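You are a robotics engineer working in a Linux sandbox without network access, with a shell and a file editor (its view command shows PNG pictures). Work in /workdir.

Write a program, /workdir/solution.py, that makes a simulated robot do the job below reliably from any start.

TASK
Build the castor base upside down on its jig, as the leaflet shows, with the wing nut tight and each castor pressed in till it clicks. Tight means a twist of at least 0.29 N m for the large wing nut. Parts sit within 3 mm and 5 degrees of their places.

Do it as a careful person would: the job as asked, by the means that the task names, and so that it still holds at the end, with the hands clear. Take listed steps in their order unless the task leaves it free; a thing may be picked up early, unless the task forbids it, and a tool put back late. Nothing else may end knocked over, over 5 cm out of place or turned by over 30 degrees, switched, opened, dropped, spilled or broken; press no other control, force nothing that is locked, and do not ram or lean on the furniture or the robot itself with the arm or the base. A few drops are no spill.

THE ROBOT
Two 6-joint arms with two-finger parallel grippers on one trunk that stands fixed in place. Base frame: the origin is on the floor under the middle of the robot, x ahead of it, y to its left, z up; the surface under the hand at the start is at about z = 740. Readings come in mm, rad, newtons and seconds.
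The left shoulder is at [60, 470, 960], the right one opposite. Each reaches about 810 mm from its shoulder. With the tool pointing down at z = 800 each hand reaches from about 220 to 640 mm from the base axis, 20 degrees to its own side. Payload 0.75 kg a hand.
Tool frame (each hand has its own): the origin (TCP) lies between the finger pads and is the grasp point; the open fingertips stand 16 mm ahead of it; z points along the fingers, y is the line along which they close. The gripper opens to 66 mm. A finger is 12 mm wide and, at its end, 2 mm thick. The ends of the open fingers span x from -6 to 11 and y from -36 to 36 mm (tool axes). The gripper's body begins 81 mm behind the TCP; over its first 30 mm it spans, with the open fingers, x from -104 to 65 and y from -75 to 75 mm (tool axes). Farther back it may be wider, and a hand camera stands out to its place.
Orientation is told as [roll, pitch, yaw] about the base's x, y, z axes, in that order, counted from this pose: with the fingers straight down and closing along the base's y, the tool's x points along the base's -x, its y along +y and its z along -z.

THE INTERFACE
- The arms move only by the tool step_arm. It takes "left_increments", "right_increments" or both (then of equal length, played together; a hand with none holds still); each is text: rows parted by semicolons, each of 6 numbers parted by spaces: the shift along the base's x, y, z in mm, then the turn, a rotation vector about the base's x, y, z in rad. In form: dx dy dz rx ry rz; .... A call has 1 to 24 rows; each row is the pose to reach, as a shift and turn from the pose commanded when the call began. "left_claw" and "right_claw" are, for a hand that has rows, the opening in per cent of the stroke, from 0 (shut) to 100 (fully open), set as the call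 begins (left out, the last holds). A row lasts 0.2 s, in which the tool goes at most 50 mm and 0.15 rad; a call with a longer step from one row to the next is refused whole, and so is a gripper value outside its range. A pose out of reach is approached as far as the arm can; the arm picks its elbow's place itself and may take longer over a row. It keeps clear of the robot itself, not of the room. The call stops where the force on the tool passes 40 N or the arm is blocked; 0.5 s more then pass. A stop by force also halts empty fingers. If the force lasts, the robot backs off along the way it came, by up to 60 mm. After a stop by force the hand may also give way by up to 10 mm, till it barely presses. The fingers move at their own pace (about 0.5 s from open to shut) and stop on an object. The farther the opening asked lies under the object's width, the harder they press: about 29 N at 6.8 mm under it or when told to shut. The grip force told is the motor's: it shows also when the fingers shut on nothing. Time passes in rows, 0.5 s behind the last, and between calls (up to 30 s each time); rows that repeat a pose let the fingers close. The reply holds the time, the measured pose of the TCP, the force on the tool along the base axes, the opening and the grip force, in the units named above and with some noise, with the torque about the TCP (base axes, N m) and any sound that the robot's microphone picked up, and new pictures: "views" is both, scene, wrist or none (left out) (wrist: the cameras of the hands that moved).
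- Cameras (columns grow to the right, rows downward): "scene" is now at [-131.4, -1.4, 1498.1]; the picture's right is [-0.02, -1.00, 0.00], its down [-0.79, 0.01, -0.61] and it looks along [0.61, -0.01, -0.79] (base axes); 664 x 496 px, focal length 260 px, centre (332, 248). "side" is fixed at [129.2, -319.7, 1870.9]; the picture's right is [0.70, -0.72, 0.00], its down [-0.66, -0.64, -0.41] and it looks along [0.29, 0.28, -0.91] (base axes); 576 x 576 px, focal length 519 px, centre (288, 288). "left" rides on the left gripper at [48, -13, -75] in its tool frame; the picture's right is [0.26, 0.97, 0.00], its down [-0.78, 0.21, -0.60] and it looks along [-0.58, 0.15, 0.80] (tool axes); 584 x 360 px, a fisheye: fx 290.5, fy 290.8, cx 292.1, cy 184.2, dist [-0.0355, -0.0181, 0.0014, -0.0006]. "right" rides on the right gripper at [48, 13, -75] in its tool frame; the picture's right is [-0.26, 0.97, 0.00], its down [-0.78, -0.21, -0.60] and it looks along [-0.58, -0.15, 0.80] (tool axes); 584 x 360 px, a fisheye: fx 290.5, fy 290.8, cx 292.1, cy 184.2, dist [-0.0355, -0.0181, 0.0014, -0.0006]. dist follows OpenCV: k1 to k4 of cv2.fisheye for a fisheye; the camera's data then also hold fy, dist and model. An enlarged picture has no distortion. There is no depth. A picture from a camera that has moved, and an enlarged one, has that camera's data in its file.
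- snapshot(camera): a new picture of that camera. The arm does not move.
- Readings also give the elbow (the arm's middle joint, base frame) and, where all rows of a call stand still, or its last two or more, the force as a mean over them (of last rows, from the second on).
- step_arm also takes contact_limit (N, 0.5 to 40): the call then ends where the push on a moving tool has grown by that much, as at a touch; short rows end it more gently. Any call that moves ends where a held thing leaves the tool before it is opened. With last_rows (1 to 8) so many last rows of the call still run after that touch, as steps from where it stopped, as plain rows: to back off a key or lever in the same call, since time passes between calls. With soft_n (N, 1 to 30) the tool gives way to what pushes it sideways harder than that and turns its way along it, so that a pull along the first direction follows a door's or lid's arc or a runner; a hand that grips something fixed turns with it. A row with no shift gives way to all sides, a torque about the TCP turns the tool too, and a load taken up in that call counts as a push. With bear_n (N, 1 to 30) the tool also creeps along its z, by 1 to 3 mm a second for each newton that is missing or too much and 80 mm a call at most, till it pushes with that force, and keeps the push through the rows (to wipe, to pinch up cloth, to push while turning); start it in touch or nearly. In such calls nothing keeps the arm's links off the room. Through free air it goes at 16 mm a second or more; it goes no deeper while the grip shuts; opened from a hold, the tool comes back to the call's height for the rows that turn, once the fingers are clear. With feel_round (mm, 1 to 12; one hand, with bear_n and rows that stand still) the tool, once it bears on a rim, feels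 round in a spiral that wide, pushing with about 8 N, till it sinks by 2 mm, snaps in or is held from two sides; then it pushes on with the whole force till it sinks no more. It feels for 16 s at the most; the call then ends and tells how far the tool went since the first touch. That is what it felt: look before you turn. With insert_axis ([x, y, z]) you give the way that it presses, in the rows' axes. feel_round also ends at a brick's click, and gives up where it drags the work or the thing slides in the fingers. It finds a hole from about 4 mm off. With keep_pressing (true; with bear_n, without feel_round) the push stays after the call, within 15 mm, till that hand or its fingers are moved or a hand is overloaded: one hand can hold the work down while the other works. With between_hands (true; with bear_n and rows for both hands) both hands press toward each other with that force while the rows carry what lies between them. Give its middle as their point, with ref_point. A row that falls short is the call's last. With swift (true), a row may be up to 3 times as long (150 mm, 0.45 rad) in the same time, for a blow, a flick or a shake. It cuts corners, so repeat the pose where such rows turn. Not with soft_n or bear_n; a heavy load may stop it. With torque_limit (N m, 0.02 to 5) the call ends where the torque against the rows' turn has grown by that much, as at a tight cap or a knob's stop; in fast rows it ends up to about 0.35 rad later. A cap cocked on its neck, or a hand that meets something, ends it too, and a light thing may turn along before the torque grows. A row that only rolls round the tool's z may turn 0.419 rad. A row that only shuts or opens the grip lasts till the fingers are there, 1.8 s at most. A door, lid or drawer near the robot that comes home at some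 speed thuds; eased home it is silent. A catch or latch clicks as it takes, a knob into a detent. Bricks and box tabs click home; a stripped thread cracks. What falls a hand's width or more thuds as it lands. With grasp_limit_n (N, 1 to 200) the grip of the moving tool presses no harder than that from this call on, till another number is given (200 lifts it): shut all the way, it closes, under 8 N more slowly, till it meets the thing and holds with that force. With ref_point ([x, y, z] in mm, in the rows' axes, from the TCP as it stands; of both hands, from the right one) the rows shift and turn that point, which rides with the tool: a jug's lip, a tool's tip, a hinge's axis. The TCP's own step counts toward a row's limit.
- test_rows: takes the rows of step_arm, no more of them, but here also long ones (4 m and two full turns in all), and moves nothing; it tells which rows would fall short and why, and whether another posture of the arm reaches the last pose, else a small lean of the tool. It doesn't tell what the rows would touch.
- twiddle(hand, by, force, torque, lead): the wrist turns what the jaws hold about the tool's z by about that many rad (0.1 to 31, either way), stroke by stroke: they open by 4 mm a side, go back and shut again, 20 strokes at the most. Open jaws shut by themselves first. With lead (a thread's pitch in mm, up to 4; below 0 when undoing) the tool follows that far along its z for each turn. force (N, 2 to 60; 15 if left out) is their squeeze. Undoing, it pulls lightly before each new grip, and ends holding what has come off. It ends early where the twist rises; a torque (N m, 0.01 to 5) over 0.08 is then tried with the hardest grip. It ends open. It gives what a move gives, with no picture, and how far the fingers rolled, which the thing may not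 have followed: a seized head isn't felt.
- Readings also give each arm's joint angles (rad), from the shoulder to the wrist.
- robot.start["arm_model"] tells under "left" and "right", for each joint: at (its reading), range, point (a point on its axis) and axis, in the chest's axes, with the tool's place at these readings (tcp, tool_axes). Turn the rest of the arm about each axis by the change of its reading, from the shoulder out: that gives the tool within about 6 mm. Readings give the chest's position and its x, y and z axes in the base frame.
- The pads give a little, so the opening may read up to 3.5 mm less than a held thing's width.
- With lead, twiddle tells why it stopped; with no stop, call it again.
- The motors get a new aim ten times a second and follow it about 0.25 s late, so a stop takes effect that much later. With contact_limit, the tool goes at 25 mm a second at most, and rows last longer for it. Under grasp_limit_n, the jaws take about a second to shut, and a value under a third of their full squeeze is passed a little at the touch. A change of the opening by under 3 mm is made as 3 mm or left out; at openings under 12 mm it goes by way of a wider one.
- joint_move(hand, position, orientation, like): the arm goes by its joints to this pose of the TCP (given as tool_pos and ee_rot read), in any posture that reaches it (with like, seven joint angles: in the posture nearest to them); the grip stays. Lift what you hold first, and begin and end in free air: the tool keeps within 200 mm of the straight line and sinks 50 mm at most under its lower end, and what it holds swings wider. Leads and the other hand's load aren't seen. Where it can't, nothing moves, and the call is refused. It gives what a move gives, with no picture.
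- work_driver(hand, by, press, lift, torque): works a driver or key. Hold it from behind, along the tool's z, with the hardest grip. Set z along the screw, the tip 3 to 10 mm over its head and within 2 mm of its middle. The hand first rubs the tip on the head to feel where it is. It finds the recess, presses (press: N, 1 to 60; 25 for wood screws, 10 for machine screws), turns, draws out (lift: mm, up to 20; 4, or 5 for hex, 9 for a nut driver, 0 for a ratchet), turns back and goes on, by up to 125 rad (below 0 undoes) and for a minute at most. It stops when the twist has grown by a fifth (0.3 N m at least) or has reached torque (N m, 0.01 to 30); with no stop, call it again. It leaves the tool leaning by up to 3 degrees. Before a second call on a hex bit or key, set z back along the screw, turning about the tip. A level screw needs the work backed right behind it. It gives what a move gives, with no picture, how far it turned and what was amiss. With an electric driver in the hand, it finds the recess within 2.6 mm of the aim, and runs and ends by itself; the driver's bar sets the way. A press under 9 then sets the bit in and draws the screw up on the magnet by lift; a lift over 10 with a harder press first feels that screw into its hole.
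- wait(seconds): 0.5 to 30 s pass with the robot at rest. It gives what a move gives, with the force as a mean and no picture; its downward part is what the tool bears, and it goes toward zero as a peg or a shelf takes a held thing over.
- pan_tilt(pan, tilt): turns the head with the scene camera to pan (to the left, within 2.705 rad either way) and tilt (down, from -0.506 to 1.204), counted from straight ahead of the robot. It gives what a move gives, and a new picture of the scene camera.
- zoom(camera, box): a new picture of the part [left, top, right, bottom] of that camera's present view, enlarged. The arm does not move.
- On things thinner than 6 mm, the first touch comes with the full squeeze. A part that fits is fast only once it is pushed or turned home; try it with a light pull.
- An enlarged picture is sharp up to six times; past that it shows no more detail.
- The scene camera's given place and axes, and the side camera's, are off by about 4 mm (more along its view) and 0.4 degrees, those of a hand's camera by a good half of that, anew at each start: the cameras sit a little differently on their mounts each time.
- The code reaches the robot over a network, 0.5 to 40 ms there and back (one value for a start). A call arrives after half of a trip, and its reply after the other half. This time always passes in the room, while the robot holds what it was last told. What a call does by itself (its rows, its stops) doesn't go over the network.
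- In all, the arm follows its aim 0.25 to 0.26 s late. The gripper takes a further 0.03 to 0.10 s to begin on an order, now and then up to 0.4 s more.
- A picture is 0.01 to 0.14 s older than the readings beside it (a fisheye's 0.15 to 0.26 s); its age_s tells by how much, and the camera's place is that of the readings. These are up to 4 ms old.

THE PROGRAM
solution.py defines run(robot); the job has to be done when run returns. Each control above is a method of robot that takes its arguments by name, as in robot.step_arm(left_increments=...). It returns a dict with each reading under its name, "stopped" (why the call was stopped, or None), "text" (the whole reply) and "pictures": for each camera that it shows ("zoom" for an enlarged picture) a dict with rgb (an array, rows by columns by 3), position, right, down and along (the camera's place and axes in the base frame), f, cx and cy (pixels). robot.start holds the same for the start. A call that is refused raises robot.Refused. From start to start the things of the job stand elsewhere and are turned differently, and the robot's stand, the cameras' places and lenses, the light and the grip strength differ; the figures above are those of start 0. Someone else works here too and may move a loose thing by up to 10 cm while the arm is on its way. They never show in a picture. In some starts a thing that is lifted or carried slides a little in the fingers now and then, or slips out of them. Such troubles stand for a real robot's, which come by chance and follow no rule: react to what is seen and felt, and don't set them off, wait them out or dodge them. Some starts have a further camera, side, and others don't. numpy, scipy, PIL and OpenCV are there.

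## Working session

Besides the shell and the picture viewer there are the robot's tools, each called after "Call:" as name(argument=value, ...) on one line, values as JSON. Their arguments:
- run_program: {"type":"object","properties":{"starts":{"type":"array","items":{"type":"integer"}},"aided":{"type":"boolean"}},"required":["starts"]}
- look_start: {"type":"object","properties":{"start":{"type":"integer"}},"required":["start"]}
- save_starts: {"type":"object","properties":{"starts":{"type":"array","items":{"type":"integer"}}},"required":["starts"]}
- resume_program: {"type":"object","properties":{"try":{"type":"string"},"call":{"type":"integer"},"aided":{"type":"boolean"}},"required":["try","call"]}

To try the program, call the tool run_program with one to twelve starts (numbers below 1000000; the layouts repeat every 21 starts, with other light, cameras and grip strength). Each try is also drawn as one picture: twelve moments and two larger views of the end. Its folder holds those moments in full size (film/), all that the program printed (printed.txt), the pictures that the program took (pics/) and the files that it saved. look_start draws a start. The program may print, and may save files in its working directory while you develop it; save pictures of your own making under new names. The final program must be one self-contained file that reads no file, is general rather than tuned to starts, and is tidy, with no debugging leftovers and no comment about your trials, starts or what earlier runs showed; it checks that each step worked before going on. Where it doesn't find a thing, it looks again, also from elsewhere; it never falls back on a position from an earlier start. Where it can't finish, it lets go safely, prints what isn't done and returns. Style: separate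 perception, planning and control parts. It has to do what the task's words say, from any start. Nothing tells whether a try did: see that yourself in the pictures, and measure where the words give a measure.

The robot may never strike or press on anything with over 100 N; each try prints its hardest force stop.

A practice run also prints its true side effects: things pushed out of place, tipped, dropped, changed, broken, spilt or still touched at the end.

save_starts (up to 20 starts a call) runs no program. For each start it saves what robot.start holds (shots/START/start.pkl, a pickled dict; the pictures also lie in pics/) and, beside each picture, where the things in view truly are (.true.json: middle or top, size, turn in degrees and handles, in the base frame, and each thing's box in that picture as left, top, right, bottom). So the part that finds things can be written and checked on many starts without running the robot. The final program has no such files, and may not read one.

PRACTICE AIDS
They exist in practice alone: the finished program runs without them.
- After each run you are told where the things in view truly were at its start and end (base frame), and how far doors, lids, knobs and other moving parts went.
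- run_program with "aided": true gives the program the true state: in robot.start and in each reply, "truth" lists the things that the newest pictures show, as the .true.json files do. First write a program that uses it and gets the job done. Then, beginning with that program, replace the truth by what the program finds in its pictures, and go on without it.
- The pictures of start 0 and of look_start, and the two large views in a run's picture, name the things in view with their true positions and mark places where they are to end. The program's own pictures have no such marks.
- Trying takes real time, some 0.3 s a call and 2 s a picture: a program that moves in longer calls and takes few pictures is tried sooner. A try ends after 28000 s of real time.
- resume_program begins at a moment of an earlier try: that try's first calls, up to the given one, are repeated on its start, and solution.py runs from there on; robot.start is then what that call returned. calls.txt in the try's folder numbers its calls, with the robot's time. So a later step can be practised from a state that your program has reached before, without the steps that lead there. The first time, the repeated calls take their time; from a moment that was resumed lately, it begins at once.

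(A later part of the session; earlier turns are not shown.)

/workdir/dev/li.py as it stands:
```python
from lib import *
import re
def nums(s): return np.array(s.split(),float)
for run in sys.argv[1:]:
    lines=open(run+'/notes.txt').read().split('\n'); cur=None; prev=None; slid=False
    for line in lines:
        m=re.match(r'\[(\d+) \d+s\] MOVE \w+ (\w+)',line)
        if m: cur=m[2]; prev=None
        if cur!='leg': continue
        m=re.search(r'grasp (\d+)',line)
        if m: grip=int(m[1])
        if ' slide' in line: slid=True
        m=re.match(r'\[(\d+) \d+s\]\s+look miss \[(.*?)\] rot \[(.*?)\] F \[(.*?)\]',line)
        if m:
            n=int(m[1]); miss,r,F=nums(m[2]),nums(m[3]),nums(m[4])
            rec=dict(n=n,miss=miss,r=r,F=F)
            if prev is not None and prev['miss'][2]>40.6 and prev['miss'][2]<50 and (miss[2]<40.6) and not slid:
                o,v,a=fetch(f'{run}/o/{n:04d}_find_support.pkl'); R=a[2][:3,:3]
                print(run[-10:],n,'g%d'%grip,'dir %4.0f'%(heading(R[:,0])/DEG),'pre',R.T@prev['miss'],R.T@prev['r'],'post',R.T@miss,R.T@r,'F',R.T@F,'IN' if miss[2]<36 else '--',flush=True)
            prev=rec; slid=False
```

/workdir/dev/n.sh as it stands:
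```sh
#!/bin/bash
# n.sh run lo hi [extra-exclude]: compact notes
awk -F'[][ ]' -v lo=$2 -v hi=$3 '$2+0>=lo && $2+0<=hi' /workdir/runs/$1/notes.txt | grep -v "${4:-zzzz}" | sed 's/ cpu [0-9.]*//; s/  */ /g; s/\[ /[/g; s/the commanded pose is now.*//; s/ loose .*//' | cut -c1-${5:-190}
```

View /workdir/viz/a.png

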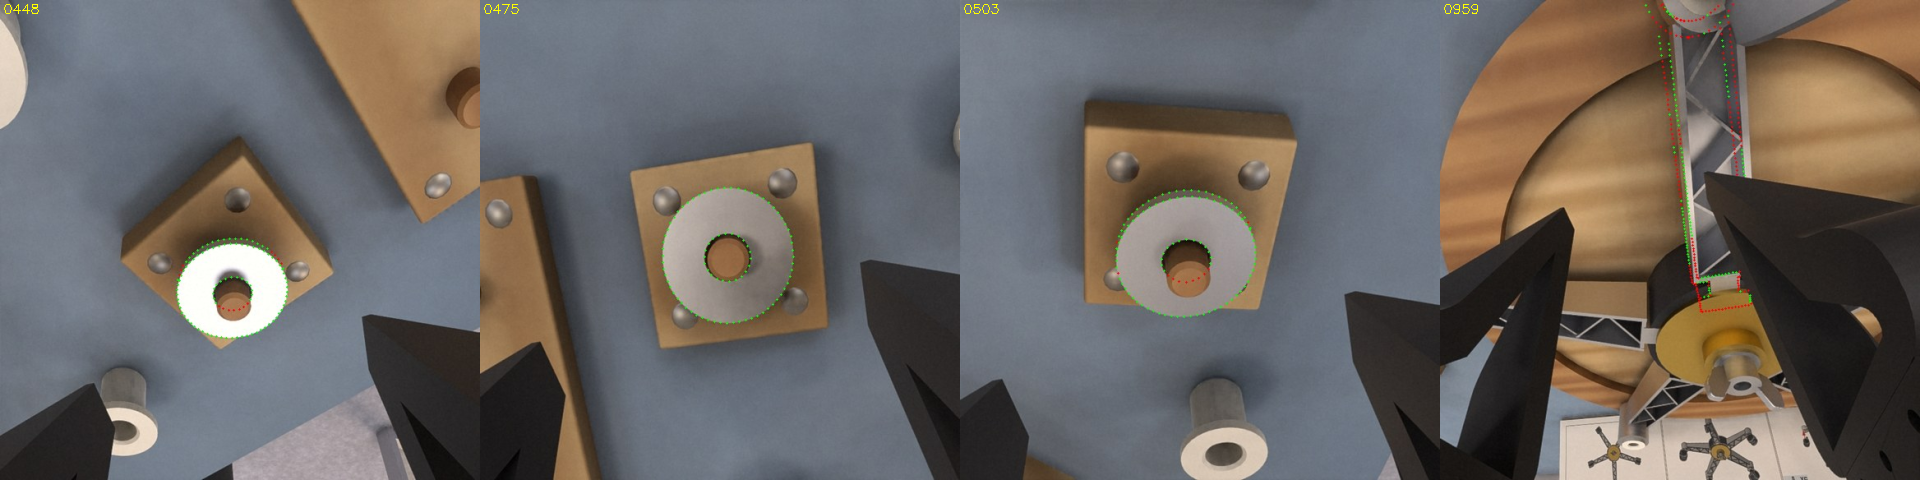

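```bash
cd /workdir/dev; OMP_NUM_THREADS=1 python3 li.py ../runs/039* | sed 's/  */ /g; s/\[ /[/g' | python3 -c "
import sys,re
for l in sys.stdin: print(re.sub(r'-?\d+\.\d\d+',lambda m:'%.1f'%float(m[0]),l.strip()))"; cd ..; dev/n.sh 039_start73 224 262 "close_view\|sync\|overview" 150
```

```text
39_start20 180 g19 dir 144 pre [0.6 0.0 41.9] [-0.4 -0.2 0.1 ] post [0.8 -0.4 29.6] [-0.1 1.2 -0.2] F [1.0 0.2 0.3] IN
39_start20 229 g19 dir 108 pre [0.0 0.3 44.6] [0.1 -0.4 0.1] post [-6.3 -3.0 40.5] [-0.3 1.6 0.4] F [-0.6 -0.3 9.5] --
39_start20 254 g19 dir 108 pre [-0.7 -0.7 45.5] [0.2 -0.1 -0.1 ] post [0.7 0.8 31.3] [-0.3 0.3 0.0] F [-2.3 -1.2 0.1] IN
39_start20 309 g19 dir 118 pre [0.7 1.6 42.1] [0.5 -0.1 -0.2 ] post [0.9 0.7 29.4 ] [0.1 0.3 0.1 ] F [-4.0 -0.6 1.2] IN
39_start20 363 g17 dir 116 pre [0.5 0.4 44.1 ] [0.1 -0.4 -0.1 ] post [-0.3 0.3 29.3 ] [-0. 0. 0.3] F [0.7 0.5 0.3 ] IN
39_start20 429 g17 dir 119 pre [0.3 0.6 41.4] [-0.1 0.5 0.1] post [0.9 0.3 29.2] [0.2 -0.0 -0. ] F [8.0 1.6 -1.1] IN
39_start73 100 g19 dir 145 pre [0.1 0.4 44.9 ] [0.3 -0.2 0. ] post [1.2 -0.1 27.8] [0.1 -0.1 -0.2 ] F [0.1 -0.2 0.1 ] IN
39_start73 141 g19 dir 110 pre [-0.3 -0.2 42.7 ] [0.1 -0.0 -0. ] post [0.7 0.1 31.7 ] [0.2 0.2 -0.2 ] F [0.2 0.2 -0.1 ] IN
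39_start73 199 g21 dir 92 pre [0.1 -0.8 42.6] [-0.2 0.3 0.2] post [0.7 -1.0 33.7] [-0.4 0.3 -0.4] F [3.3 2.7 2.7] IN
39_start73 252 g37 dir 164 pre [0.7 -1.0 42.7] [0.3 -0.1 -0.7 ] post [0.1 -0.7 39.0] [0.4 0.5 -0.2] F [1.2 -0.8 -1.6] --
39_start73 308 g21 dir 163 pre [0.1 -0.1 45.1 ] [-0.1 -0.0 0.3 ] post [0.0 0.9 37.6 ] [0.2 0.5 0.3 ] F [7.9 -5.2 6.4] --
39_start73 332 g21 dir 164 pre [0.1 0.2 42.5 ] [-0.2 -0.2 -0. ] post [1.1 -0.5 29.7] [0.1 0.3 -0.2] F [0.5 -2.8 0.4] IN
39_start73 410 g19 dir 116 pre [0.0 0.1 43. ] [0.0 0.1 0. ] post [0.7 -0.7 27.9] [0.2 0.2 0.0] F [0.8 0.1 0.9] IN
39_start74 155 g21 dir 144 pre [0.3 -0.4 43.5] [0. -0. 0.2] post [0.9 -0.6 32.3] [-0.3 -0.2 0.1] F [-1.3 -0.3 -0.2] IN
39_start74 209 g41 dir 107 pre [1.2 0.7 43.5] [0.3 0.1 -0.1 ] post [-0.2 -0.8 37.4] [-0.5 1.3 -0.6] F [18.8 7.4 5.6] --
39_start74 226 g41 dir 107 pre [0.3 -0.3 42.4 ] [-0.2 -0.2 -0.2 ] post [0.9 0.4 30.4] [-0.0 -0.1 -0. ] F [-0.8 -0.9 0.7] IN
39_start74 294 g21 dir 112 pre [0.8 0.8 42.5 ] [0.0 -0.4 0.0] post [0.5 0.6 31.3 ] [0.2 0.1 -0. ] F [-1.7 -0.1 0.2] IN
39_start74 364 g21 dir 111 pre [-0.9 -0.4 45.3 ] [0.1 0.2 -0.4 ] post [-1.1 -1.5 38.4 ] [-0.4 0.9 -0.0] F [2.8 1.1 4.5] --
39_start74 386 g21 dir 110 pre [-0.1 -0.2 43.4 ] [-0.4 0.4 0.1 ] post [0.8 0.5 32.9] [-0.2 0.5 -0.2 ] F [3.2 1.5 -0.7] IN
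39_start74 442 g21 dir 109 pre [-0.6 0.2 43.2] [0.2 0.0 0.1 ] post [-0.6 -0.6 36.6] [-0.3 1.5 -0.2] F [4.2 1.2 5.8] --
39_start85 164 g19 dir 143 pre [-0.3 -1.4 45.4] [-0.3 -0.4 0.4 ] post [-4.3 1.2 40.4] [0.2 1.2 -0.1 ] F [-0.2 -0.1 4.1 ] --
39_start85 210 g17 dir 109 pre [0.3 0.2 41.8] [0.3 -0.4 -0.2 ] post [1.0 0.3 31.1] [0.1 -0.0 -0.4 ] F [-0.5 0.9 0.8 ] IN
39_start85 264 g21 dir 162 pre [0.4 -0.3 41.7 ] [0. -0. -0.1] post [0.9 -0.3 28.4] [-0. 0. 0.1] F [-0.5 0.2 0.1 ] IN
39_start85 302 g21 dir 91 pre [-0.3 -0.1 43.7 ] [-0.0 -0.2 -0.1 ] post [0.4 0.1 30.4 ] [0.1 0.1 0. ] F [-1.9 -1.6 0.2] IN
39_start85 371 g19 dir 113 pre [0.0 -0.0 44.2 ] [-0.2 -0.7 0.1 ] post [-0.6 -1.3 38.3] [-0.3 1.1 -0.4] F [8.9 2.4 11.0 ] --
39_start85 388 g19 dir 113 pre [0.0 -0.2 44.8 ] [-0.1 -0.4 -0.3 ] post [0.4 0.7 32.5 ] [-0.1 0.1 -0.3 ] F [-1.4 -1.4 0.1 ] IN
[224 250s] MOVE left leg [317.9 249.3 762.7] cost 5.2 
[228 258s] refine leg s0.79 n357 d[1. 1.4 -2. 0.3 1. 0.4] 
[228 258s] seated_slot None
[233 262s] grasp 37 tilt 13 q [0.67 0.33 2.25 0.2 0.35 -0.3 ] miss [0.2 -0.1 0.5 -0.2 -0.3 0.2] width 31.9 of 32.6 F [0.5 -0.9 1.3]
[234 264s] lift [0.1 -0.1 31.2 0.1 0. 0.4] res 7.11
[238 268s] find_load leg s0.74 n273 d[-0.1 0.1 -0.6 -0.2 -0.8 -0.4] 
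[238 268s] find_support hub s0.65 n360 d[-0.1 0.3 0.5 -0. -0. -0.5] 
[238 268s] look miss [-71. 5.6 57.4] rot [-0.1 -0.9 0.1] F [-2.1 5.8 -2. ] w 31.9 m 125
[246 274s] find_load leg s0.77 n277 d[-0. -0.1 -0.1 -0.3 -0.1 -0. ] 
[246 274s] find_support hub s0.69 n159 d[-0.4 -0.9 0.2 0.2 0. 0.6] 
[246 274s] look miss [-0.4 1.1 42.7] rot [-0.3 0.2 -0.7] F [4.1 -5.9 -2.1] w 31.9 m 164
[252 278s] find_load leg s0.75 n277 d[-0. -0.1 0. -0.1 0. -0. ] 
[252 278s] find_support hub s0.69 n165 d[-0.2 -0.1 0.1 -0. 0.1 0.1] 
[252 278s] look miss [0.1 0.6 39. ] rot [-0.5 -0.4 -0.2] F [-0.9 1.1 -1.6] w 31.9 m 159
[258 282s] find_load leg s0.75 n274 d[-0. -0. -0. -0.1 -0. -0. ] 
[258 282s] find_support hub s0.72 n113 d[0.3 -0.3 0.2 0. 0. -0. ] 
[258 282s] look miss [1.1 -1.4 51.3] rot [-0.9 -0.7 -0. ] F [-5.8 7.5 -2.6] w 31.9 m 177
[260 284s] find_load leg s0.79 n273 d[6.4 -2.2 -5.2 -3.8 -13.5 1.1] 
[260 284s] find_support hub s0.67 n132 d[0. 0.5 -0.4 0.1 -0. -0.1] 
[260 284s] look miss [2. -4. 45.] rot [-4.4 -13.8 0.9] F [-0.4 -0.8 3.8] w 31.9 m 144
[260 284s] slide
[260 284s] TROUBLE Trouble a move of the left arm is out of reach ['fit_one', 'carry_out', '_', 'carry_out', 'seat', 'enter', '_', 'slide', 'trace']
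```

```bash
cd /workdir && wc -l src/*.py && cat src/41_work.py
```

```text
   125 src/00_head.py
   130 src/10_shape.py
   231 src/11_parts.py
    36 src/12_fittings.py
   217 src/20_fit.py
    49 src/21_relief.py
   151 src/22_search.py
   249 src/23_survey.py
   116 src/24_scene.py
   253 src/25_observer.py
    82 src/26_calib.py
   110 src/30_kin.py
   146 src/31_space.py
   104 src/32_grips.py
   296 src/33_plan.py
   282 src/40_arm.py
   503 src/41_work.py
   150 src/90_job.py
  3230 total


def field(point, half):
    """The corners of a cube round a point, for a picture to take in."""
    return point + half * np.array(list(itertools.product((-1, 1), repeat=3)))


class Worker:
    """The skills: moving about, looking, taking, putting down, seating and turning the hub."""

    def __init__(self, rig, scene):
        self.rig, self.scene = rig, scene
        self.observer, self.planner = Observer(scene), Planner(scene, rig.arms)

    def travel(self, arm, pose, opening=None, rest=0):
        """Takes a hand through free air to a pose, and keeps it still there for some rows."""
        chain, points = arm.chain, arm.points() if opening is None else arm.points(opening)
        q = chain.solve(pose)
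        resync = norm(difference(pose, arm.pose)[:3]) > 150 and chain.allows(q, 0.04)
        for _ in range(2):
            route = Space(self.scene).route(chain, arm.q, q, points, arm.mass) if chain.allows(q, -0.03) else None
            if route is None:
                raise Trouble(f"the {arm.side} arm has no free way to where it is needed")
            arm.follow(route, opening, 0 if resync else rest)
            if abs(arm.q - q).max() < 0.12:
                break
        else:
            raise Trouble(f"the {arm.side} arm does not get to where it is needed")
        if resync:
            with contextlib.suppress(Trouble):
                arm.sync(q)
            arm.send([arm.aim] * rest)

    def park(self, but=None):
        for arm in self.rig.arms:
            pose = park_pose(arm.chain)
            if arm is not but and norm(difference(pose, arm.pose)[:3]) > 50:
                self.travel(arm, pose)

    def look_from(self, arm, tool, opening=None):
        """Brings a hand to where its camera has a good view of what it would grip at a tool pose."""
        pose = Space(self.scene).above(look_pose(tool), arm.points(opening or arm.opening), 6)
        self.travel(arm, pose, opening, rest=2)

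    def picture_of(self, arm, body):
        return arm.picture(apply(body.pose, body.shape.corners(22)))

    def calibrate(self):
        """Looks at the hub from some sides with each hand, to learn how the arms truly stand."""
        hub, calibration = self.scene.hub, Calibration(self.rig.arms, self.scene.hub)
        for arm in self.rig.arms:
            found = 0
            for view in ((0, 55, 240), (40, 45, 230), (0, 58, 240, 69), (-40, 45, 230), (0, 58, 240, -69),
                         (20, 38, 270), (-20, 38, 270), (0, 45, 300)):
                pose = view_pose(arm, self.scene.centre + 50 * EZ, *view)
                if found < 5 and arm.chain.allows(arm.chain.solve(pose), 0.05):
                    self.travel(arm, pose, arm.STROKE, rest=2)
                    picture = arm.picture()
                    if mount := find_mount(picture, arm.mount, arm.fingers()):
                        calibration.add(arm, mount, False)
                    if find_camera(picture, hub, 0.05 if found else 0.2):
                        calibration.add(arm, picture.camera, True)
                        calibration.solve()
                        found += 1
            self.park()
            if found < 3:
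                raise Trouble(f"the {arm.side} hand's camera does not find the hub")

    def survey(self):
        """Looks over the work top with the head, and from close by at fitted parts that it misses."""
        self.park()
        view, gone = self.rig.head_view(), []
        for shape, slot in self.observer.overview(view):
            seat = (self.scene.hub.pose @ seat_pose(shape, slot))[:3, 3]
            arm = self.approach(seat)
            if arm and not self.observer.confirm(arm.picture(field(seat, 70)), shape, slot):
                gone.append(self.scene.fitted.pop((shape, slot)))
        if gone:
            self.observer.overview(view)

    def approach(self, point):
        """Brings a hand to where its camera has a wide view of a point; gives the arm, or None."""
        arm = min(self.rig.arms, key=lambda arm: norm(point - arm.chain.shoulder))
        space = Space(self.scene)
        for view in itertools.product((0, 35, -35), (70, 58, 82, 46), (260, 320)):
            pose = view_pose(arm, point, *view)
            if arm.chain.allows(arm.chain.solve(pose), 0.05) and space.clearance(pose, arm.points()) > space.GAP:
                self.park(but=arm)
                self.travel(arm, pose, arm.STROKE, rest=2)
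                return arm
        return None

    def inspect(self, point, shape):
        """Looks for loose parts of a kind round a point, with the camera of the nearer hand."""
        if arm := self.approach(point):
            self.observer.close_view(arm.picture(), shape)

    def sight(self, move):
        """Looks closely at a move's part; gives the number of the grip to take it with, and the picture."""
        arm, body, grips = move.arm, move.body, GRIPS[move.body.shape]
        grip = self.planner.grip_for(move, 0.15)
        self.park(but=arm)
        for _ in range(3):
            self.look_from(arm, body.pose @ grips.poses[grip], grips.openings[grip])
            view = self.picture_of(arm, body)
            if not self.observer.refine(view, body):
                self.scene.forget(body)
                self.inspect(body.centre, body.shape)
                raise Mislaid(body)
            grip = self.planner.grip_for(move, 1.0)
            if grip is None:
                raise Replan
            if abs(arm.chain.solve(look_pose(body.pose @ grips.poses[grip])) - arm.q).max() < 0.6:
                break
        return grip, view

    def reach(self, arm, tool, opening):
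        """Brings the open fingers down round what they are to grip."""
        over = Space(self.scene).above(tool, hand_points(arm.chain, opening))
        self.travel(arm, over, opening)
        arm.settle(over, 1.5, 5.0, 1.5 * DEG, tries=2)
        arm.line(tool, pace=10)
        if difference(tool, arm.pose)[2] < -7:
            raise Trouble("the fingers met something on their way down")
        arm.settle(tool, 0.9, 1.1, 1.5 * DEG, tries=3)

    def grasp(self, arm, body, grip):
        grips = GRIPS[body.shape]
        self.reach(arm, body.pose @ grips.poses[grip], grips.openings[grip])
        arm.grip(0)
        if not -4 < arm.opening - grips.widths[grip] < 3:
            raise Trouble(f"the fingers did not close on the {body.shape.name} as planned")
        held = inverse(arm.pose) @ body.pose
        held = shift(0, -(held @ grips.poses[grip])[1, 3], 0) @ held
        self.scene.loose.remove(body)
        arm.load = Load(body.shape, body.pose, held, grips.widths[grip], grips.openings[grip], grips.presses[grip])

    def lift(self, arm):
        start = arm.pose
        for _ in range(2):
            if difference(arm.pose, start)[2] < 14:
                arm.trace([raised(arm.pose, height) for height in (4, 9, 18, 32)])
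        self.check_grip(arm)

    def check_grip(self, arm):
        if arm.opening < arm.load.width - 8:
            raise Trouble(f"the {arm.load.shape.name} has slipped out of the fingers")

    def look_at_load(self, arm, around=np.zeros((0, 3))):
        """Fits the held part anew; gives the picture, which takes in some more points, and the part's body."""
        self.check_grip(arm)
        load = arm.load
        cloud = apply(load.held, load.shape.cloud)
        view = arm.picture(np.r_[around, apply(arm.pose, cloud[np.linalg.norm(cloud, axis=1) < 65]),
                                 field(apply(arm.pose, PAD), 22)])
        body = self.observer.find_load(view, arm.pose, load)
        return view, body or Body(arm.pose @ load.held, shape=load.shape)

    def release(self, arm, expected):
        """Lets go and looks where the part has come to rest; gives the picture and the part's body."""
        load, tool = arm.load, arm.pose
        arm.relax()
        arm.grip(load.opening)
        arm.load, body = None, Body(expected, shape=load.shape)
        self.scene.loose.append(body)
        self.look_from(arm, tool)
        view = self.picture_of(arm, body)
        if not self.observer.find_released(view, body):
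            self.scene.loose.remove(body)
            raise Mislaid(body)
        return view, body

    def put_down(self, arm, staging=None):
        """Puts the held part on a free place of the work top."""
        load = arm.load
        staging = staging or self.planner.staging(Body(arm.pose @ load.held, shape=load.shape))
        for _ in range(3):
            place, held = staging.best(Space(self.scene), arm, load), load.held
            self.travel(arm, raised(place, 25) @ inverse(held), rest=2)
            self.look_at_load(arm)
            if norm(difference(load.held, held)[3:]) < 8 * DEG:
                break
        tool = place @ inverse(load.held)
        arm.line(raised(tool, 6), pace=10)
        arm.settle(raised(tool, 5), 3.0, 1.5, 1.0 * DEG, tries=2)
        arm.line(raised(tool, -2.5), pace=3, free=False)
        self.release(arm, place)

    def seat(self, arm):
        """Puts the held part into an empty seat, or down again if it is not held so that it can go in."""
        load = arm.load
        for _ in range(3):
            choice, held = self.planner.seat_for(arm, load), load.held
            if choice is None:
                self.put_down(arm)
                return
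            insertion = Insertion(self, arm, *choice)
            insertion.sight()
            if norm(difference(load.held, held)[3:]) < 4 * DEG:
                break
        insertion.enter()
        self.finish(insertion)

    def finish(self, insertion):
        """Takes a part the rest of the way into its seat, lets go and checks that it sits."""
        arm, shape = insertion.arm, insertion.shape
        if arm.load.presses:
            clicked = insertion.press()
        else:
            clicked = False
            arm.line(insertion.tool(insertion.fitting.end), pace=6, free=False)
        view, body = self.release(arm, insertion.seat)
        slot = self.observer.seated_slot(view, body)
        if slot is None:
            raise Replan
        if clicked or shape is not CASTOR:
            self.scene.adopt(body, slot)

    def carry_out(self, move):
        """Takes a loose part to its seat or to a staging place. One that sits already is left there."""
        arm, body = move.arm, move.body
        grip, view = self.sight(move)
        slot = self.observer.seated_slot(view, body) if body.shape is self.scene.next_shape() else None
        if slot is not None and body.shape is not CASTOR:
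            self.scene.adopt(body, slot)
            return
        self.planner.tried.append(body.pose @ GRIPS[body.shape].poses[grip])
        self.grasp(arm, body, grip)
        if slot is not None and arm.load.presses:
            insertion = Insertion(self, arm, slot, self.scene.seat_like(body, slot))
            insertion.look()
            self.finish(insertion)
        else:
            self.lift(arm)
            if move.staging:
                self.put_down(arm, move.staging)
            else:
                self.seat(arm)
        self.planner.tried.pop()

    def turn_hub(self, angle):
        """Turns the hub by as much of an angle as one push on a leg can."""
        push = self.planner.push(angle)
        if push is None:
            raise Trouble("no leg is within reach to turn the hub by")
        arm, scene = push.arm, self.scene
        riders = {body: inverse(scene.hub.pose) @ body.pose for body in scene.riders()}
        self.park(but=arm)
        self.travel(arm, Space(scene).above(push.start, hand_points(arm.chain, 0)), 0)
        arm.line(push.start, pace=12)
        arm.settle(push.start, 2.0, 2.0, 2 * DEG, tries=1)
        arm.line(push.path[0], pace=6)
        arm.trace(push.path[1:], rest=1, free=False)
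        for count in range(4):
            lack = wrap(heading(apply(push.path[-1], TIP) - scene.centre) - heading(apply(arm.pose, TIP) - scene.centre))
            if lack * np.sign(angle) < 1.5 * DEG or count == 3:
                break
            arm.catch_up(push.path[-1])
        scene.turn_hub(push.angle - lack)
        for body, pose in riders.items():
            body.pose = scene.hub.pose @ pose
        arm.line(arm.pose @ inverse(push.path[0]) @ blend(push.path[0], push.start, 0.6), pace=6)
        self.travel(arm, Space(scene).above(look_pose(arm.pose), arm.points(50), 6))
        arm.grip(50)
        self.look_at_leg(arm, push.slot)

    def look_at_leg(self, arm, slot):
        leg = Body(self.scene.hub.pose @ seat_pose(LEG, slot), shape=LEG)
        pose = self.observer.find_leg(self.picture_of(arm, leg), leg.pose, slot)
        if pose is None:
            raise Trouble("a fitted leg is not where it should be")
        return pose

    def tighten(self):
        """Holds a leg with one hand and runs the nut down with the other till it is tight."""
        fork = self.planner.fork()
        brace = fork and self.planner.brace(fork)
        if not brace:
            raise Trouble("the nut and a leg are not both within reach")
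        helper, slot, grip = brace
        self.park(but=helper)
        self.look_from(helper, self.scene.hub.pose @ seat_pose(LEG, slot) @ grip, 60)
        self.reach(helper, self.look_at_leg(helper, slot) @ grip, 60)
        helper.grip(0)
        if abs(helper.opening - 33) > 5:
            raise Trouble("the fingers did not close on a leg's end")
        helper.line(raised(helper.pose, -2), free=False)
        self.travel(fork.arm, fork.pose(STUD_TOP + 32), Arm.STROKE, rest=2)
        Spanner(self, fork).run()
        self.park(but=helper)
        helper.grip(60)

    def recover(self):
        """Frees the hands after a step that went wrong, and puts down what they still carry."""
        for arm in sorted(self.rig.arms, key=lambda arm: norm(arm.pose[:2, 3] - self.scene.centre[:2])):
            if arm.load and arm.opening < arm.load.width - 8:
                arm.load = None
            if not arm.load and 5 < arm.opening < 55:
                arm.relax()
                arm.grip(arm.opening + 10)
            if way_up := Space(self.scene).climb(arm.chain, arm.q, arm.points(), arm.mass)[1:]:
                arm.follow(way_up, free=False)
            if not arm.synced:
                arm.sync()
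        for arm in self.rig.arms:
            if arm.load:
                self.put_down(arm)

    def let_go(self, arm):
        """Lowers what a hand holds till it bears on something, and leaves it there."""
        load, start = arm.load, arm.pose
        height = apply(start @ load.held, load.shape.cloud)[:, 2].min() - TABLE
        with contextlib.suppress(Trouble):
            for drop in np.arange(8, height + 12, 8):
                arm.line(raised(start, -drop), pace=4, free=False)
                if difference(arm.pose, start)[2] > 7 - drop:
                    break
        arm.relax()
        arm.grip(load.opening)
        arm.load = None


class Insertion:
    """Bringing a held part into a seat, by what the hand's camera sees of both."""

    OFFSETS = np.array([(0, 0, 0), (0, 0, 0), (1, 0, 0), (-0.5, 0.9, 0), (-0.5, -0.9, 0)])     # of the tries

    def __init__(self, worker, arm, slot, seat):
        self.worker, self.arm, self.slot, self.shape = worker, arm, slot, arm.load.shape
        self.fitting = FITTINGS[self.shape]
        self.support = worker.scene.hub.pose @ support_pose(self.shape, slot)
        self.local, self.offset = inverse(self.support) @ seat, np.zeros(3)

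    @property
    def seat(self):
        return self.support @ self.local

    @property
    def tip(self):
        """The part's leading end, in the tool's frame."""
        return apply(self.arm.load.held, self.fitting.tip)

    @property
    def miss(self):
        """Where the leading end is, from where it is when the part sits."""
        return apply(self.arm.pose, self.tip) - apply(self.seat, self.fitting.tip) - self.offset

    @property
    def entered(self):
        entry, bite = self.fitting.entry, self.fitting.bite
        return self.miss[2] < entry - bite and norm(self.miss[:2]) < max(2 * bite, 3)

    def tool(self, height):
        return shift(self.offset + height * EZ) @ self.seat @ inverse(self.arm.load.held)

    @property
    def mouth(self):
        return apply(self.seat, self.fitting.tip) + self.fitting.entry * EZ

    def look(self, doubt=3.0):
        """Fits the part and its seat anew; tells whether the seat was seen."""
        on_leg = self.fitting.support is LEG
        around = field(self.mouth, 32) if on_leg else field(self.worker.scene.centre + 55 * EZ, 45)
        view, body = self.worker.look_at_load(self.arm, np.r_[around, field(self.mouth, 20)])
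        support = self.worker.observer.find_support(view, self.shape, self.slot, self.support, [body], doubt)
        if support is not None:
            self.support = support
        return support is not None

    def sight(self):
        """Finds the seat from over it, or from behind or beside that if it does not show well there."""
        arm, space, over = self.arm, Space(self.worker.scene), self.tool(self.fitting.entry + 14)
        back = unit((over @ arm.mount)[:3, 2] * [-1, -1, 0])
        steps = [back * distance for distance in (35, 70, 105)]
        steps += [np.cross(EZ, back) * side + EZ * rise for rise in (0, 20) for side in (50, -50)]
        poses = [over] + [space.above(shift(step) @ over, arm.points(), 5) for step in steps]
        poses = [pose for pose in poses if arm.chain.allows(arm.chain.solve(pose), -0.02)]
        for pose in sorted(poses, key=self.outlook, reverse=True)[:3]:
            self.worker.travel(arm, pose, rest=2)
            if self.look():
                return
        raise Trouble(f"the seat of the {self.shape.name} is not to be seen")

    def outlook(self, tool):
        """How well the camera sees the seat from a tool pose. A leg must not hide the hub's slots."""
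        arm, rims = self.arm, apply(self.worker.scene.hub.pose, SLOT_RIMS)
        merit = min(arm.margin(tool, self.mouth), 35)
        if self.shape is LEG:
            covers = [(LEG, tool @ arm.load.held), *((finger.shape, tool @ finger.pose) for finger in arm.fingers())]
            merit += min((~hidden((tool @ arm.mount)[:3, 3], rims, covers)).sum(), 80)
        return merit

    def align(self):
        """Brings the leading end just over the mouth."""
        height, play = self.fitting.entry + 3.5, self.fitting.play
        if norm(self.miss[:2]) > 25:
            self.worker.travel(self.arm, self.tool(height + 10))
        self.arm.line(self.tool(height + 1), pace=8)
        for _ in range(3):
            self.arm.settle(self.tool(height), 0.75 * play, 1.8, 0.7 * DEG, tries=4, point=self.tip)
            self.arm.send([self.arm.aim])
            self.look(doubt=1.0)
            if norm(self.miss[:2]) < play and norm(difference(self.tool(height), self.arm.pose)[3:]) < 1.3 * DEG:
                return

    def enter(self):
        """Gets the leading end into the mouth. Where it lands on the rim it is slid in, or offered anew."""
        entry, play, drift = self.fitting.entry, self.fitting.play, np.zeros(3)
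        depth = entry - self.fitting.bite - (6 if self.fitting.firm else 3.5)
        for offset in self.OFFSETS:
            self.offset = self.support[:3, :3] @ self.fitting.lead + offset * play - drift
            self.align()
            self.arm.line(self.tool(depth), pace=4, rest=1, free=False)
            self.offset = np.zeros(3)
            seen = self.look()
            drift = np.clip(drift + self.miss * [0.5, 0.5, 0], -2.5 * play, 2.5 * play)
            for _ in range(2 if self.fitting.firm else 0):
                if seen and not self.entered and norm(self.miss[:2]) < 5:
                    self.slide(depth)
                    seen = self.look()
            if self.entered:
                return
            self.arm.line(raised(self.arm.pose, entry + 6 - self.miss[2]), pace=6)
            if not seen or self.shape is LEG:       # which may have turned the hub
                self.sight()
        raise Trouble(f"the {self.shape.name} does not go into its seat")

    def slide(self, depth):
        """Sweeps the leading end over the mouth; the farther sideways, since the arm is softest that way."""
        miss, tool = self.miss * [1, 1, 0], self.tool(depth)
        sideways = unit(np.cross(EZ, self.mouth - self.arm.chain.shoulder))
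        sweep = -unit(miss + 2 * sideways * (miss @ sideways)) * (norm(miss) + 3.5)
        self.arm.trace([shift(sweep * share) @ tool for share in (0.4, 0.7, 1, 1, 0.3, -0.4, 0)], rest=1, free=False)

    def press(self):
        """Presses the part down, harder and harder; tells whether it clicked."""
        arm, snaps = self.arm, self.worker.rig.snaps
        arm.line(self.tool(2), pace=4, free=False)
        for force in (10, 16, 21, 25, 29, 32):
            arm.press(self.tool(0.5), self.tip, force)
            if self.worker.rig.snaps > snaps:
                return True
        return False


class Spanner:
    """Running the wing nut down by half turns, with the fingers astride it."""

    TIGHT_LAG = 5.5 * DEG       # of the roll joint: some 0.7 N m, well over what is asked
    ASTRIDE, END = 26.0, 2.95

    def __init__(self, worker, fork):
        self.worker, self.scene, self.fork, self.arm = worker, worker.scene, fork, fork.arm
        self.posture = fork.arm.q

    def run(self):
        height = self.measure()
        for count in range(24):
            self.lower(self.fork.pose(max(HUB_TOP + DISC_TOP + WASHER_TOP + height + 4, 87)), first=not count)
            firm = self.stroke(slowly=height < 0.9)
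            height = self.measure()
            if firm and height < 0.5:
                self.scene.tight = True
                return
        raise Trouble("the wing nut does not come down")

    def measure(self):
        """The nut's height over the washer."""
        height = self.worker.observer.find_nut(self.arm.picture(field(self.scene.centre + 78 * EZ, 45)))
        if height is None:
            raise Trouble("the wing nut is not to be seen on the stud")
        return height

    def lower(self, pose, first):
        """Keeps the hand at a pose. Once it has rolled, its joints have shaken free of their friction."""
        miss = apply(pose, PAD) - apply(self.arm.pose, PAD)
        if first or norm(miss) > 12:
            self.arm.line(pose, pace=8)
            self.arm.settle(pose, 1.0, 1.5, 1.0 * DEG, point=PAD)
        elif norm(miss) > 1.5:
            self.arm.catch_up(pose)

    def stroke(self, slowly):
        """Turns the nut by up to half a turn; tells whether it came up tight."""
        arm, firm, self.posture = self.arm, False, self.arm.q
        self.roll(self.fork.roll_for(self.scene.hub.pose @ self.scene.fitted[NUT, 0]))
        for count in range(60):
            lag = np.subtract(*arm.rolled)
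            step = (0.25 if lag < 2 * DEG else 0.12) if slowly else math.inf
            self.roll(min(arm.rolled[0] + step, self.END), *(() if count else (self.ASTRIDE, 3)))
            firm = np.subtract(*arm.rolled) > self.TIGHT_LAG
            if firm or arm.rolled[0] > self.END - 0.01:
                break
        self.roll(arm.rolled[1] - 0.2, arm.STROKE)
        self.roll(0, arm.STROKE, 1)
        return firm

    def roll(self, angle, opening=None, pause=0):
        """Rolls the hand. The robot stops where a wing slips off a finger, which does no harm."""
        try:
            self.arm.roll(angle, opening, pause)
        except Stopped:
            self.arm.sync(np.r_[self.posture[:5], self.arm.q[5]])
```

```bash
cd /workdir && cat src/90_job.py src/24_scene.py src/12_fittings.py
```

```text
# ======================================================================================
# The job
# ======================================================================================

class Job:
    """Works through the leaflet, one checked step at a time."""

    STEPS, TROUBLES = 120, 20       # after so many the job is given up

    def __init__(self, rig):
        self.rig = rig
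        for arm in rig.arms:
            arm.sync()
            arm.follow([arm.chain.solve(park_pose(arm.chain))], arm.STROKE)
        hub = find_hub(rig.head_view()) or find_hub(rig.head_view())
        if hub is None:
            raise Trouble("the hub on its jig is not to be seen")
        self.worker = Worker(rig, Scene(hub))
        self.worker.calibrate()
        self.scene, self.planner = self.worker.scene, self.worker.planner
        self.scene.start()
        self.surveyed = None        # the stage in which the head last looked over the work top
        self.steps = self.troubles = self.searches = 0
        self.returns = 0            # the pushes so far to turn the hub back as it stood
        self.upset = False

    def run(self):
        while self.steps < self.STEPS and self.troubles < self.TROUBLES:
            self.steps += 1
            try:
                if not self.step():
                    return
            except Replan:
                continue
            except Mislaid as mislaid:
                self.planner.hints.append(mislaid.body.centre)
                self.surveyed = None
            except Trouble as trouble:
                print(f"Trying again: {trouble}.")
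                self.troubles, self.upset, self.surveyed = self.troubles + 1, True, None

    def step(self):
        """Does the next thing that is to be done; tells whether there was any."""
        scene, worker = self.scene, self.worker
        shape = scene.next_shape()
        stage = {BUSH: "bushes", CASTOR: "castors", None: "end"}.get(shape, "base")
        if self.upset:
            worker.recover()
            self.upset = False
        elif (NUT, 0) in scene.fitted and not scene.tight and self.surveyed:
            worker.tighten()
        elif self.surveyed != stage:
            worker.survey()
            self.surveyed = stage
        elif shape is not None:
            return self.fit_one(shape)
        elif abs(scene.turned) > 2.5 * DEG and self.returns < 8:
            self.returns += 1
            self.turn_hub(-scene.turned)
        else:
            worker.park()
            return False
        return True

    def fit_one(self, shape):
        """Takes a step toward fitting one part of a kind; tells whether there is hope of finding one."""
        scene, planner = self.scene, self.planner
        bodies = self.find(shape)
        if not bodies:
            scene.phantoms, self.surveyed, self.searches = [], None, self.searches + 1
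            return self.searches < 3
        sitting = [body for body in scene.riders() if body.shape is shape]
        blocking = scene.in_the_way() if shape is LEG else []
        others = [body for body in blocking if body not in bodies]
        if sitting and (move := planner.fitting_move(sitting)):
            self.worker.carry_out(move)
        elif others:
            self.clear(others[0])
        elif angle := planner.hub_turn(bodies):
            self.turn_hub(angle)
        else:
            bodies = blocking or bodies
            self.carry_out(planner.fitting_move(bodies) or self.uncover(bodies), bodies)
        return True

    def uncover(self, bodies):
        """Turns the legs out of the way to one of some parts; gives a move that takes it, or None."""
        choice = self.planner.freeing_turn(bodies)
        if choice is None:
            return None
        body, angle = choice
        self.worker.turn_hub(angle)
        return self.planner.fitting_move([body]) or self.planner.clearing_move(body)

    def find(self, shape):
        """The loose parts of a kind. If none is known, the hands' cameras search the work top."""
        for point in self.planner.search_points():
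            if any(body.shape is shape for body in self.scene.loose):
                break
            self.worker.inspect(point, shape)
        return [body for body in self.scene.loose if body.shape is shape]

    def turn_hub(self, angle):
        blocking = [body for body in self.scene.in_the_way() if body not in self.scene.riders()]
        if blocking:
            self.clear(blocking[0])
        else:
            self.worker.turn_hub(angle)

    def clear(self, body):
        self.carry_out(self.planner.clearing_move(body) or self.planner.freeing_move([body]), [body])

    def carry_out(self, move, bodies):
        """Makes a move. If there is none for some parts, they are to be found and measured anew."""
        if move is None:
            for body in bodies:
                self.scene.forget(body)
                self.planner.hints.append(body.centre)
            raise Trouble(f"no way was found to take the {bodies[0].shape.name}")
        self.worker.carry_out(move)

    def undone(self):
        """What is still to do, in words."""
        counts = {shape.name: len(self.scene.empty(shape)) for shape in FITTINGS}
        return ([f"{count} x {name} not fitted" for name, count in counts.items() if count]
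                + ["wing nut not tight"] * (not self.scene.tight))

    def stand_down(self):
        """Leaves the hands empty and clear of the work."""
        for attempt in range(4):
            with contextlib.suppress(Trouble):
                for arm in self.rig.arms:
                    if arm.load and attempt >= 2:
                        self.worker.let_go(arm)
                self.worker.recover()
                self.worker.park()
                return


def run(robot):
    try:
        job = Job(Rig(robot))
    except Trouble as trouble:
        print(f"Nothing is built: {trouble}.")
        return
    job.run()
    job.stand_down()
    print("Not done: " + "; ".join(job.undone()) + "." if job.undone() else "The castor base is built.")


@dataclasses.dataclass
class Load:
    """A part in a hand, and the grip that it was taken with."""

    shape: Shape
    origin: np.ndarray          # the pose that it was taken from
    held: np.ndarray            # its pose in the tool's frame
    width: float
    opening: float
    presses: bool


class Scene:
    """What is known about the work top: the hub, the parts that are fitted or loose, and the rest."""

    SWEEP = 213.0               # how far from the hub the fitted legs reach

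    def __init__(self, hub):
        self.hub = hub
        self.fitted = {}        # by (shape, slot): the part's pose in the hub's frame
        self.tight = False
        self.loose, self.fixtures = [], []
        self.phantoms = []      # the finds that have come to nothing
        self.top = None         # the corners of the work top, as far as it was seen
        self.home = self.tall = self.ground = None
        self.start()

    def start(self):
        """Takes the hub's pose as the one that it stands at by itself."""
        self.home = heading(self.hub.pose[:, 0])
        self.tall = Relief([self.jig]).height
        self.tall[Relief.grid()[..., 0] < 205] = TABLE + 100        # the robot's own stand
        self.ground = self.tall.copy()                              # with things of unknown kind

    @property
    def centre(self):
        return self.hub.pose[:3, 3]

    @property
    def jig(self):
        return Body(shift(self.centre), shape=JIG)

    @property
    def turned(self):
        """How far the hub is turned from the way that it stood at first."""
        return wrap(heading(self.hub.pose[:, 0]) - self.home)

    def turn_hub(self, angle):
        self.hub.pose = self.hub.pose @ turn(EZ, angle)

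    def turn_toward(self, leg, slot):
        """The turn of the hub that would bring a slot's socket to that of a leg's pose."""
        return wrap(heading(apply(leg, EX * SOCKET) - self.centre) - heading(self.hub.pose[:, 0]) - slot * 72 * DEG)

    def assembly(self, without=()):
        return [self.hub] + [Body(self.hub.pose @ pose, shape=key[0])
                             for key, pose in self.fitted.items() if key not in without]

    def empty(self, shape):
        """The slots that still lack a kind of part."""
        return [slot for slot in range(FITTINGS[shape].count) if (shape, slot) not in self.fitted]

    def slot_near(self, body):
        """The empty slot that a loose part seems to sit in, or None."""
        tip = FITTINGS[body.shape].tip
        misses = {slot: apply(body.pose, tip) - apply(self.hub.pose @ seat_pose(body.shape, slot), tip)
                  for slot in self.empty(body.shape)}
        return next((slot for slot, miss in misses.items() if norm(miss[:2]) < 20 and abs(miss[2]) < 9), None)

    def riders(self):
        """The loose parts that seem to sit in a seat."""
        return [body for body in self.loose if self.slot_near(body) is not None]

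    def seat_like(self, body, slot):
        """A slot's seat, turned about its z as a part is."""
        seat = self.hub.pose @ seat_pose(body.shape, slot)
        return seat @ turn(EZ, heading((inverse(seat) @ body.pose)[:, 0]) * (FITTINGS[body.shape].spins > 1))

    def adopt(self, body, slot):
        """Counts a loose part as fitted."""
        self.loose.remove(body)
        self.fitted[body.shape, slot] = inverse(self.hub.pose) @ self.seat_like(body, slot)

    def forget(self, body):
        """Stops believing in a loose part."""
        self.loose.remove(body)
        if body.found_from is not None:
            self.phantoms.append(body)

    def next_shape(self):
        """The first kind of part in the leaflet's order that is not all in yet, or None."""
        return next((shape for shape in FITTINGS if self.empty(shape)), None)

    def missing(self):
        """How many parts of each kind are neither fitted nor known to lie somewhere."""
        return {shape: len(self.empty(shape)) - sum(body.shape is shape for body in self.loose)
                for shape in USUAL_RESTS}

    def in_the_way(self):
        """The loose parts that a fitted leg may run into."""
        clouds = [apply(body.pose, body.shape.cloud) - self.centre for body in self.loose]
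        return [body for body, cloud in zip(self.loose, clouds)
                if ((np.hypot(*cloud.T[:2]) < self.SWEEP) & (cloud[:, 2] > SLOT_FLOOR - 3)).any()]

    def lying_on(self, body):
        """The loose parts that lie on or over another."""
        top, found = Relief([body]).widened(-2), []
        for other in self.loose:
            cloud = apply(other.pose, other.shape.cloud)
            under = top[Relief.cells(cloud)]
            if other is not body and ((under > TABLE + 1) & (cloud[:, 2] > under + 1)).sum() > 2:
                if other.centre[2] > body.centre[2]:
                    found.append(other)
        return found


@dataclasses.dataclass
class Fitting:
    """How a kind of part goes in. Heights are those of the part over its seat."""

    count: int
    seat: np.ndarray            # in the frame of its support
    support: Shape
    entry: float                # where its leading end meets the mouth
    end: float                  # where the hand takes it before letting go
    play: float                 # how far off the middle its leading end may be at the mouth
    bite: float = 4.0           # how far past the mouth it has to go to count as entered
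    firm: bool = True           # whether it stays as it is held when it is pushed over the rim
    tip: tuple = (0, 0, 0)      # the leading end, in the part's frame
    lead: tuple = (0, 0, 0)     # how far off the middle it is offered, to the side where it cannot jam
    spins: int = 24             # in how many turns about its z it may be offered


FITTINGS = {                    # in the leaflet's order
    LEG: Fitting(5, shift(LEG_SEAT, 0, SLOT_FLOOR), HUB, 40, -5, 0.5, tip=(-82, 0, 0), lead=(0.6, 0, 0), spins=1),
    DISC: Fitting(1, shift(0, 0, HUB_TOP), HUB, STUD_TOP - HUB_TOP, -3, 0.7),
    WASHER: Fitting(1, shift(0, 0, HUB_TOP + DISC_TOP), HUB, STUD_TOP - HUB_TOP - DISC_TOP, 7.5, 0.6, 2, False),
    NUT: Fitting(1, shift(0, 0, STUD_TOP - 1.5), HUB, 2, -4, 0.6, bite=-0.5),
    BUSH: Fitting(5, shift(SOCKET, 0, SOCKET_TOP + FLANGE - BUSH_TOP), LEG, BUSH_TOP - FLANGE, 6, 0.8),
    CASTOR: Fitting(5, shift(SOCKET, 0, SOCKET_TOP + FLANGE), LEG, STEM, 0, 0.7, tip=(0, 0, -STEM))}


def support_pose(shape, slot):
    """The frame, in the hub's, that the seat of a part in one of the five slots is given in."""
    station = turn(EZ, slot * 72 * DEG)
    return station @ FITTINGS[LEG].seat if FITTINGS[shape].support is LEG else station


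def seat_pose(shape, slot):
    return support_pose(shape, slot) @ FITTINGS[shape].seat
```

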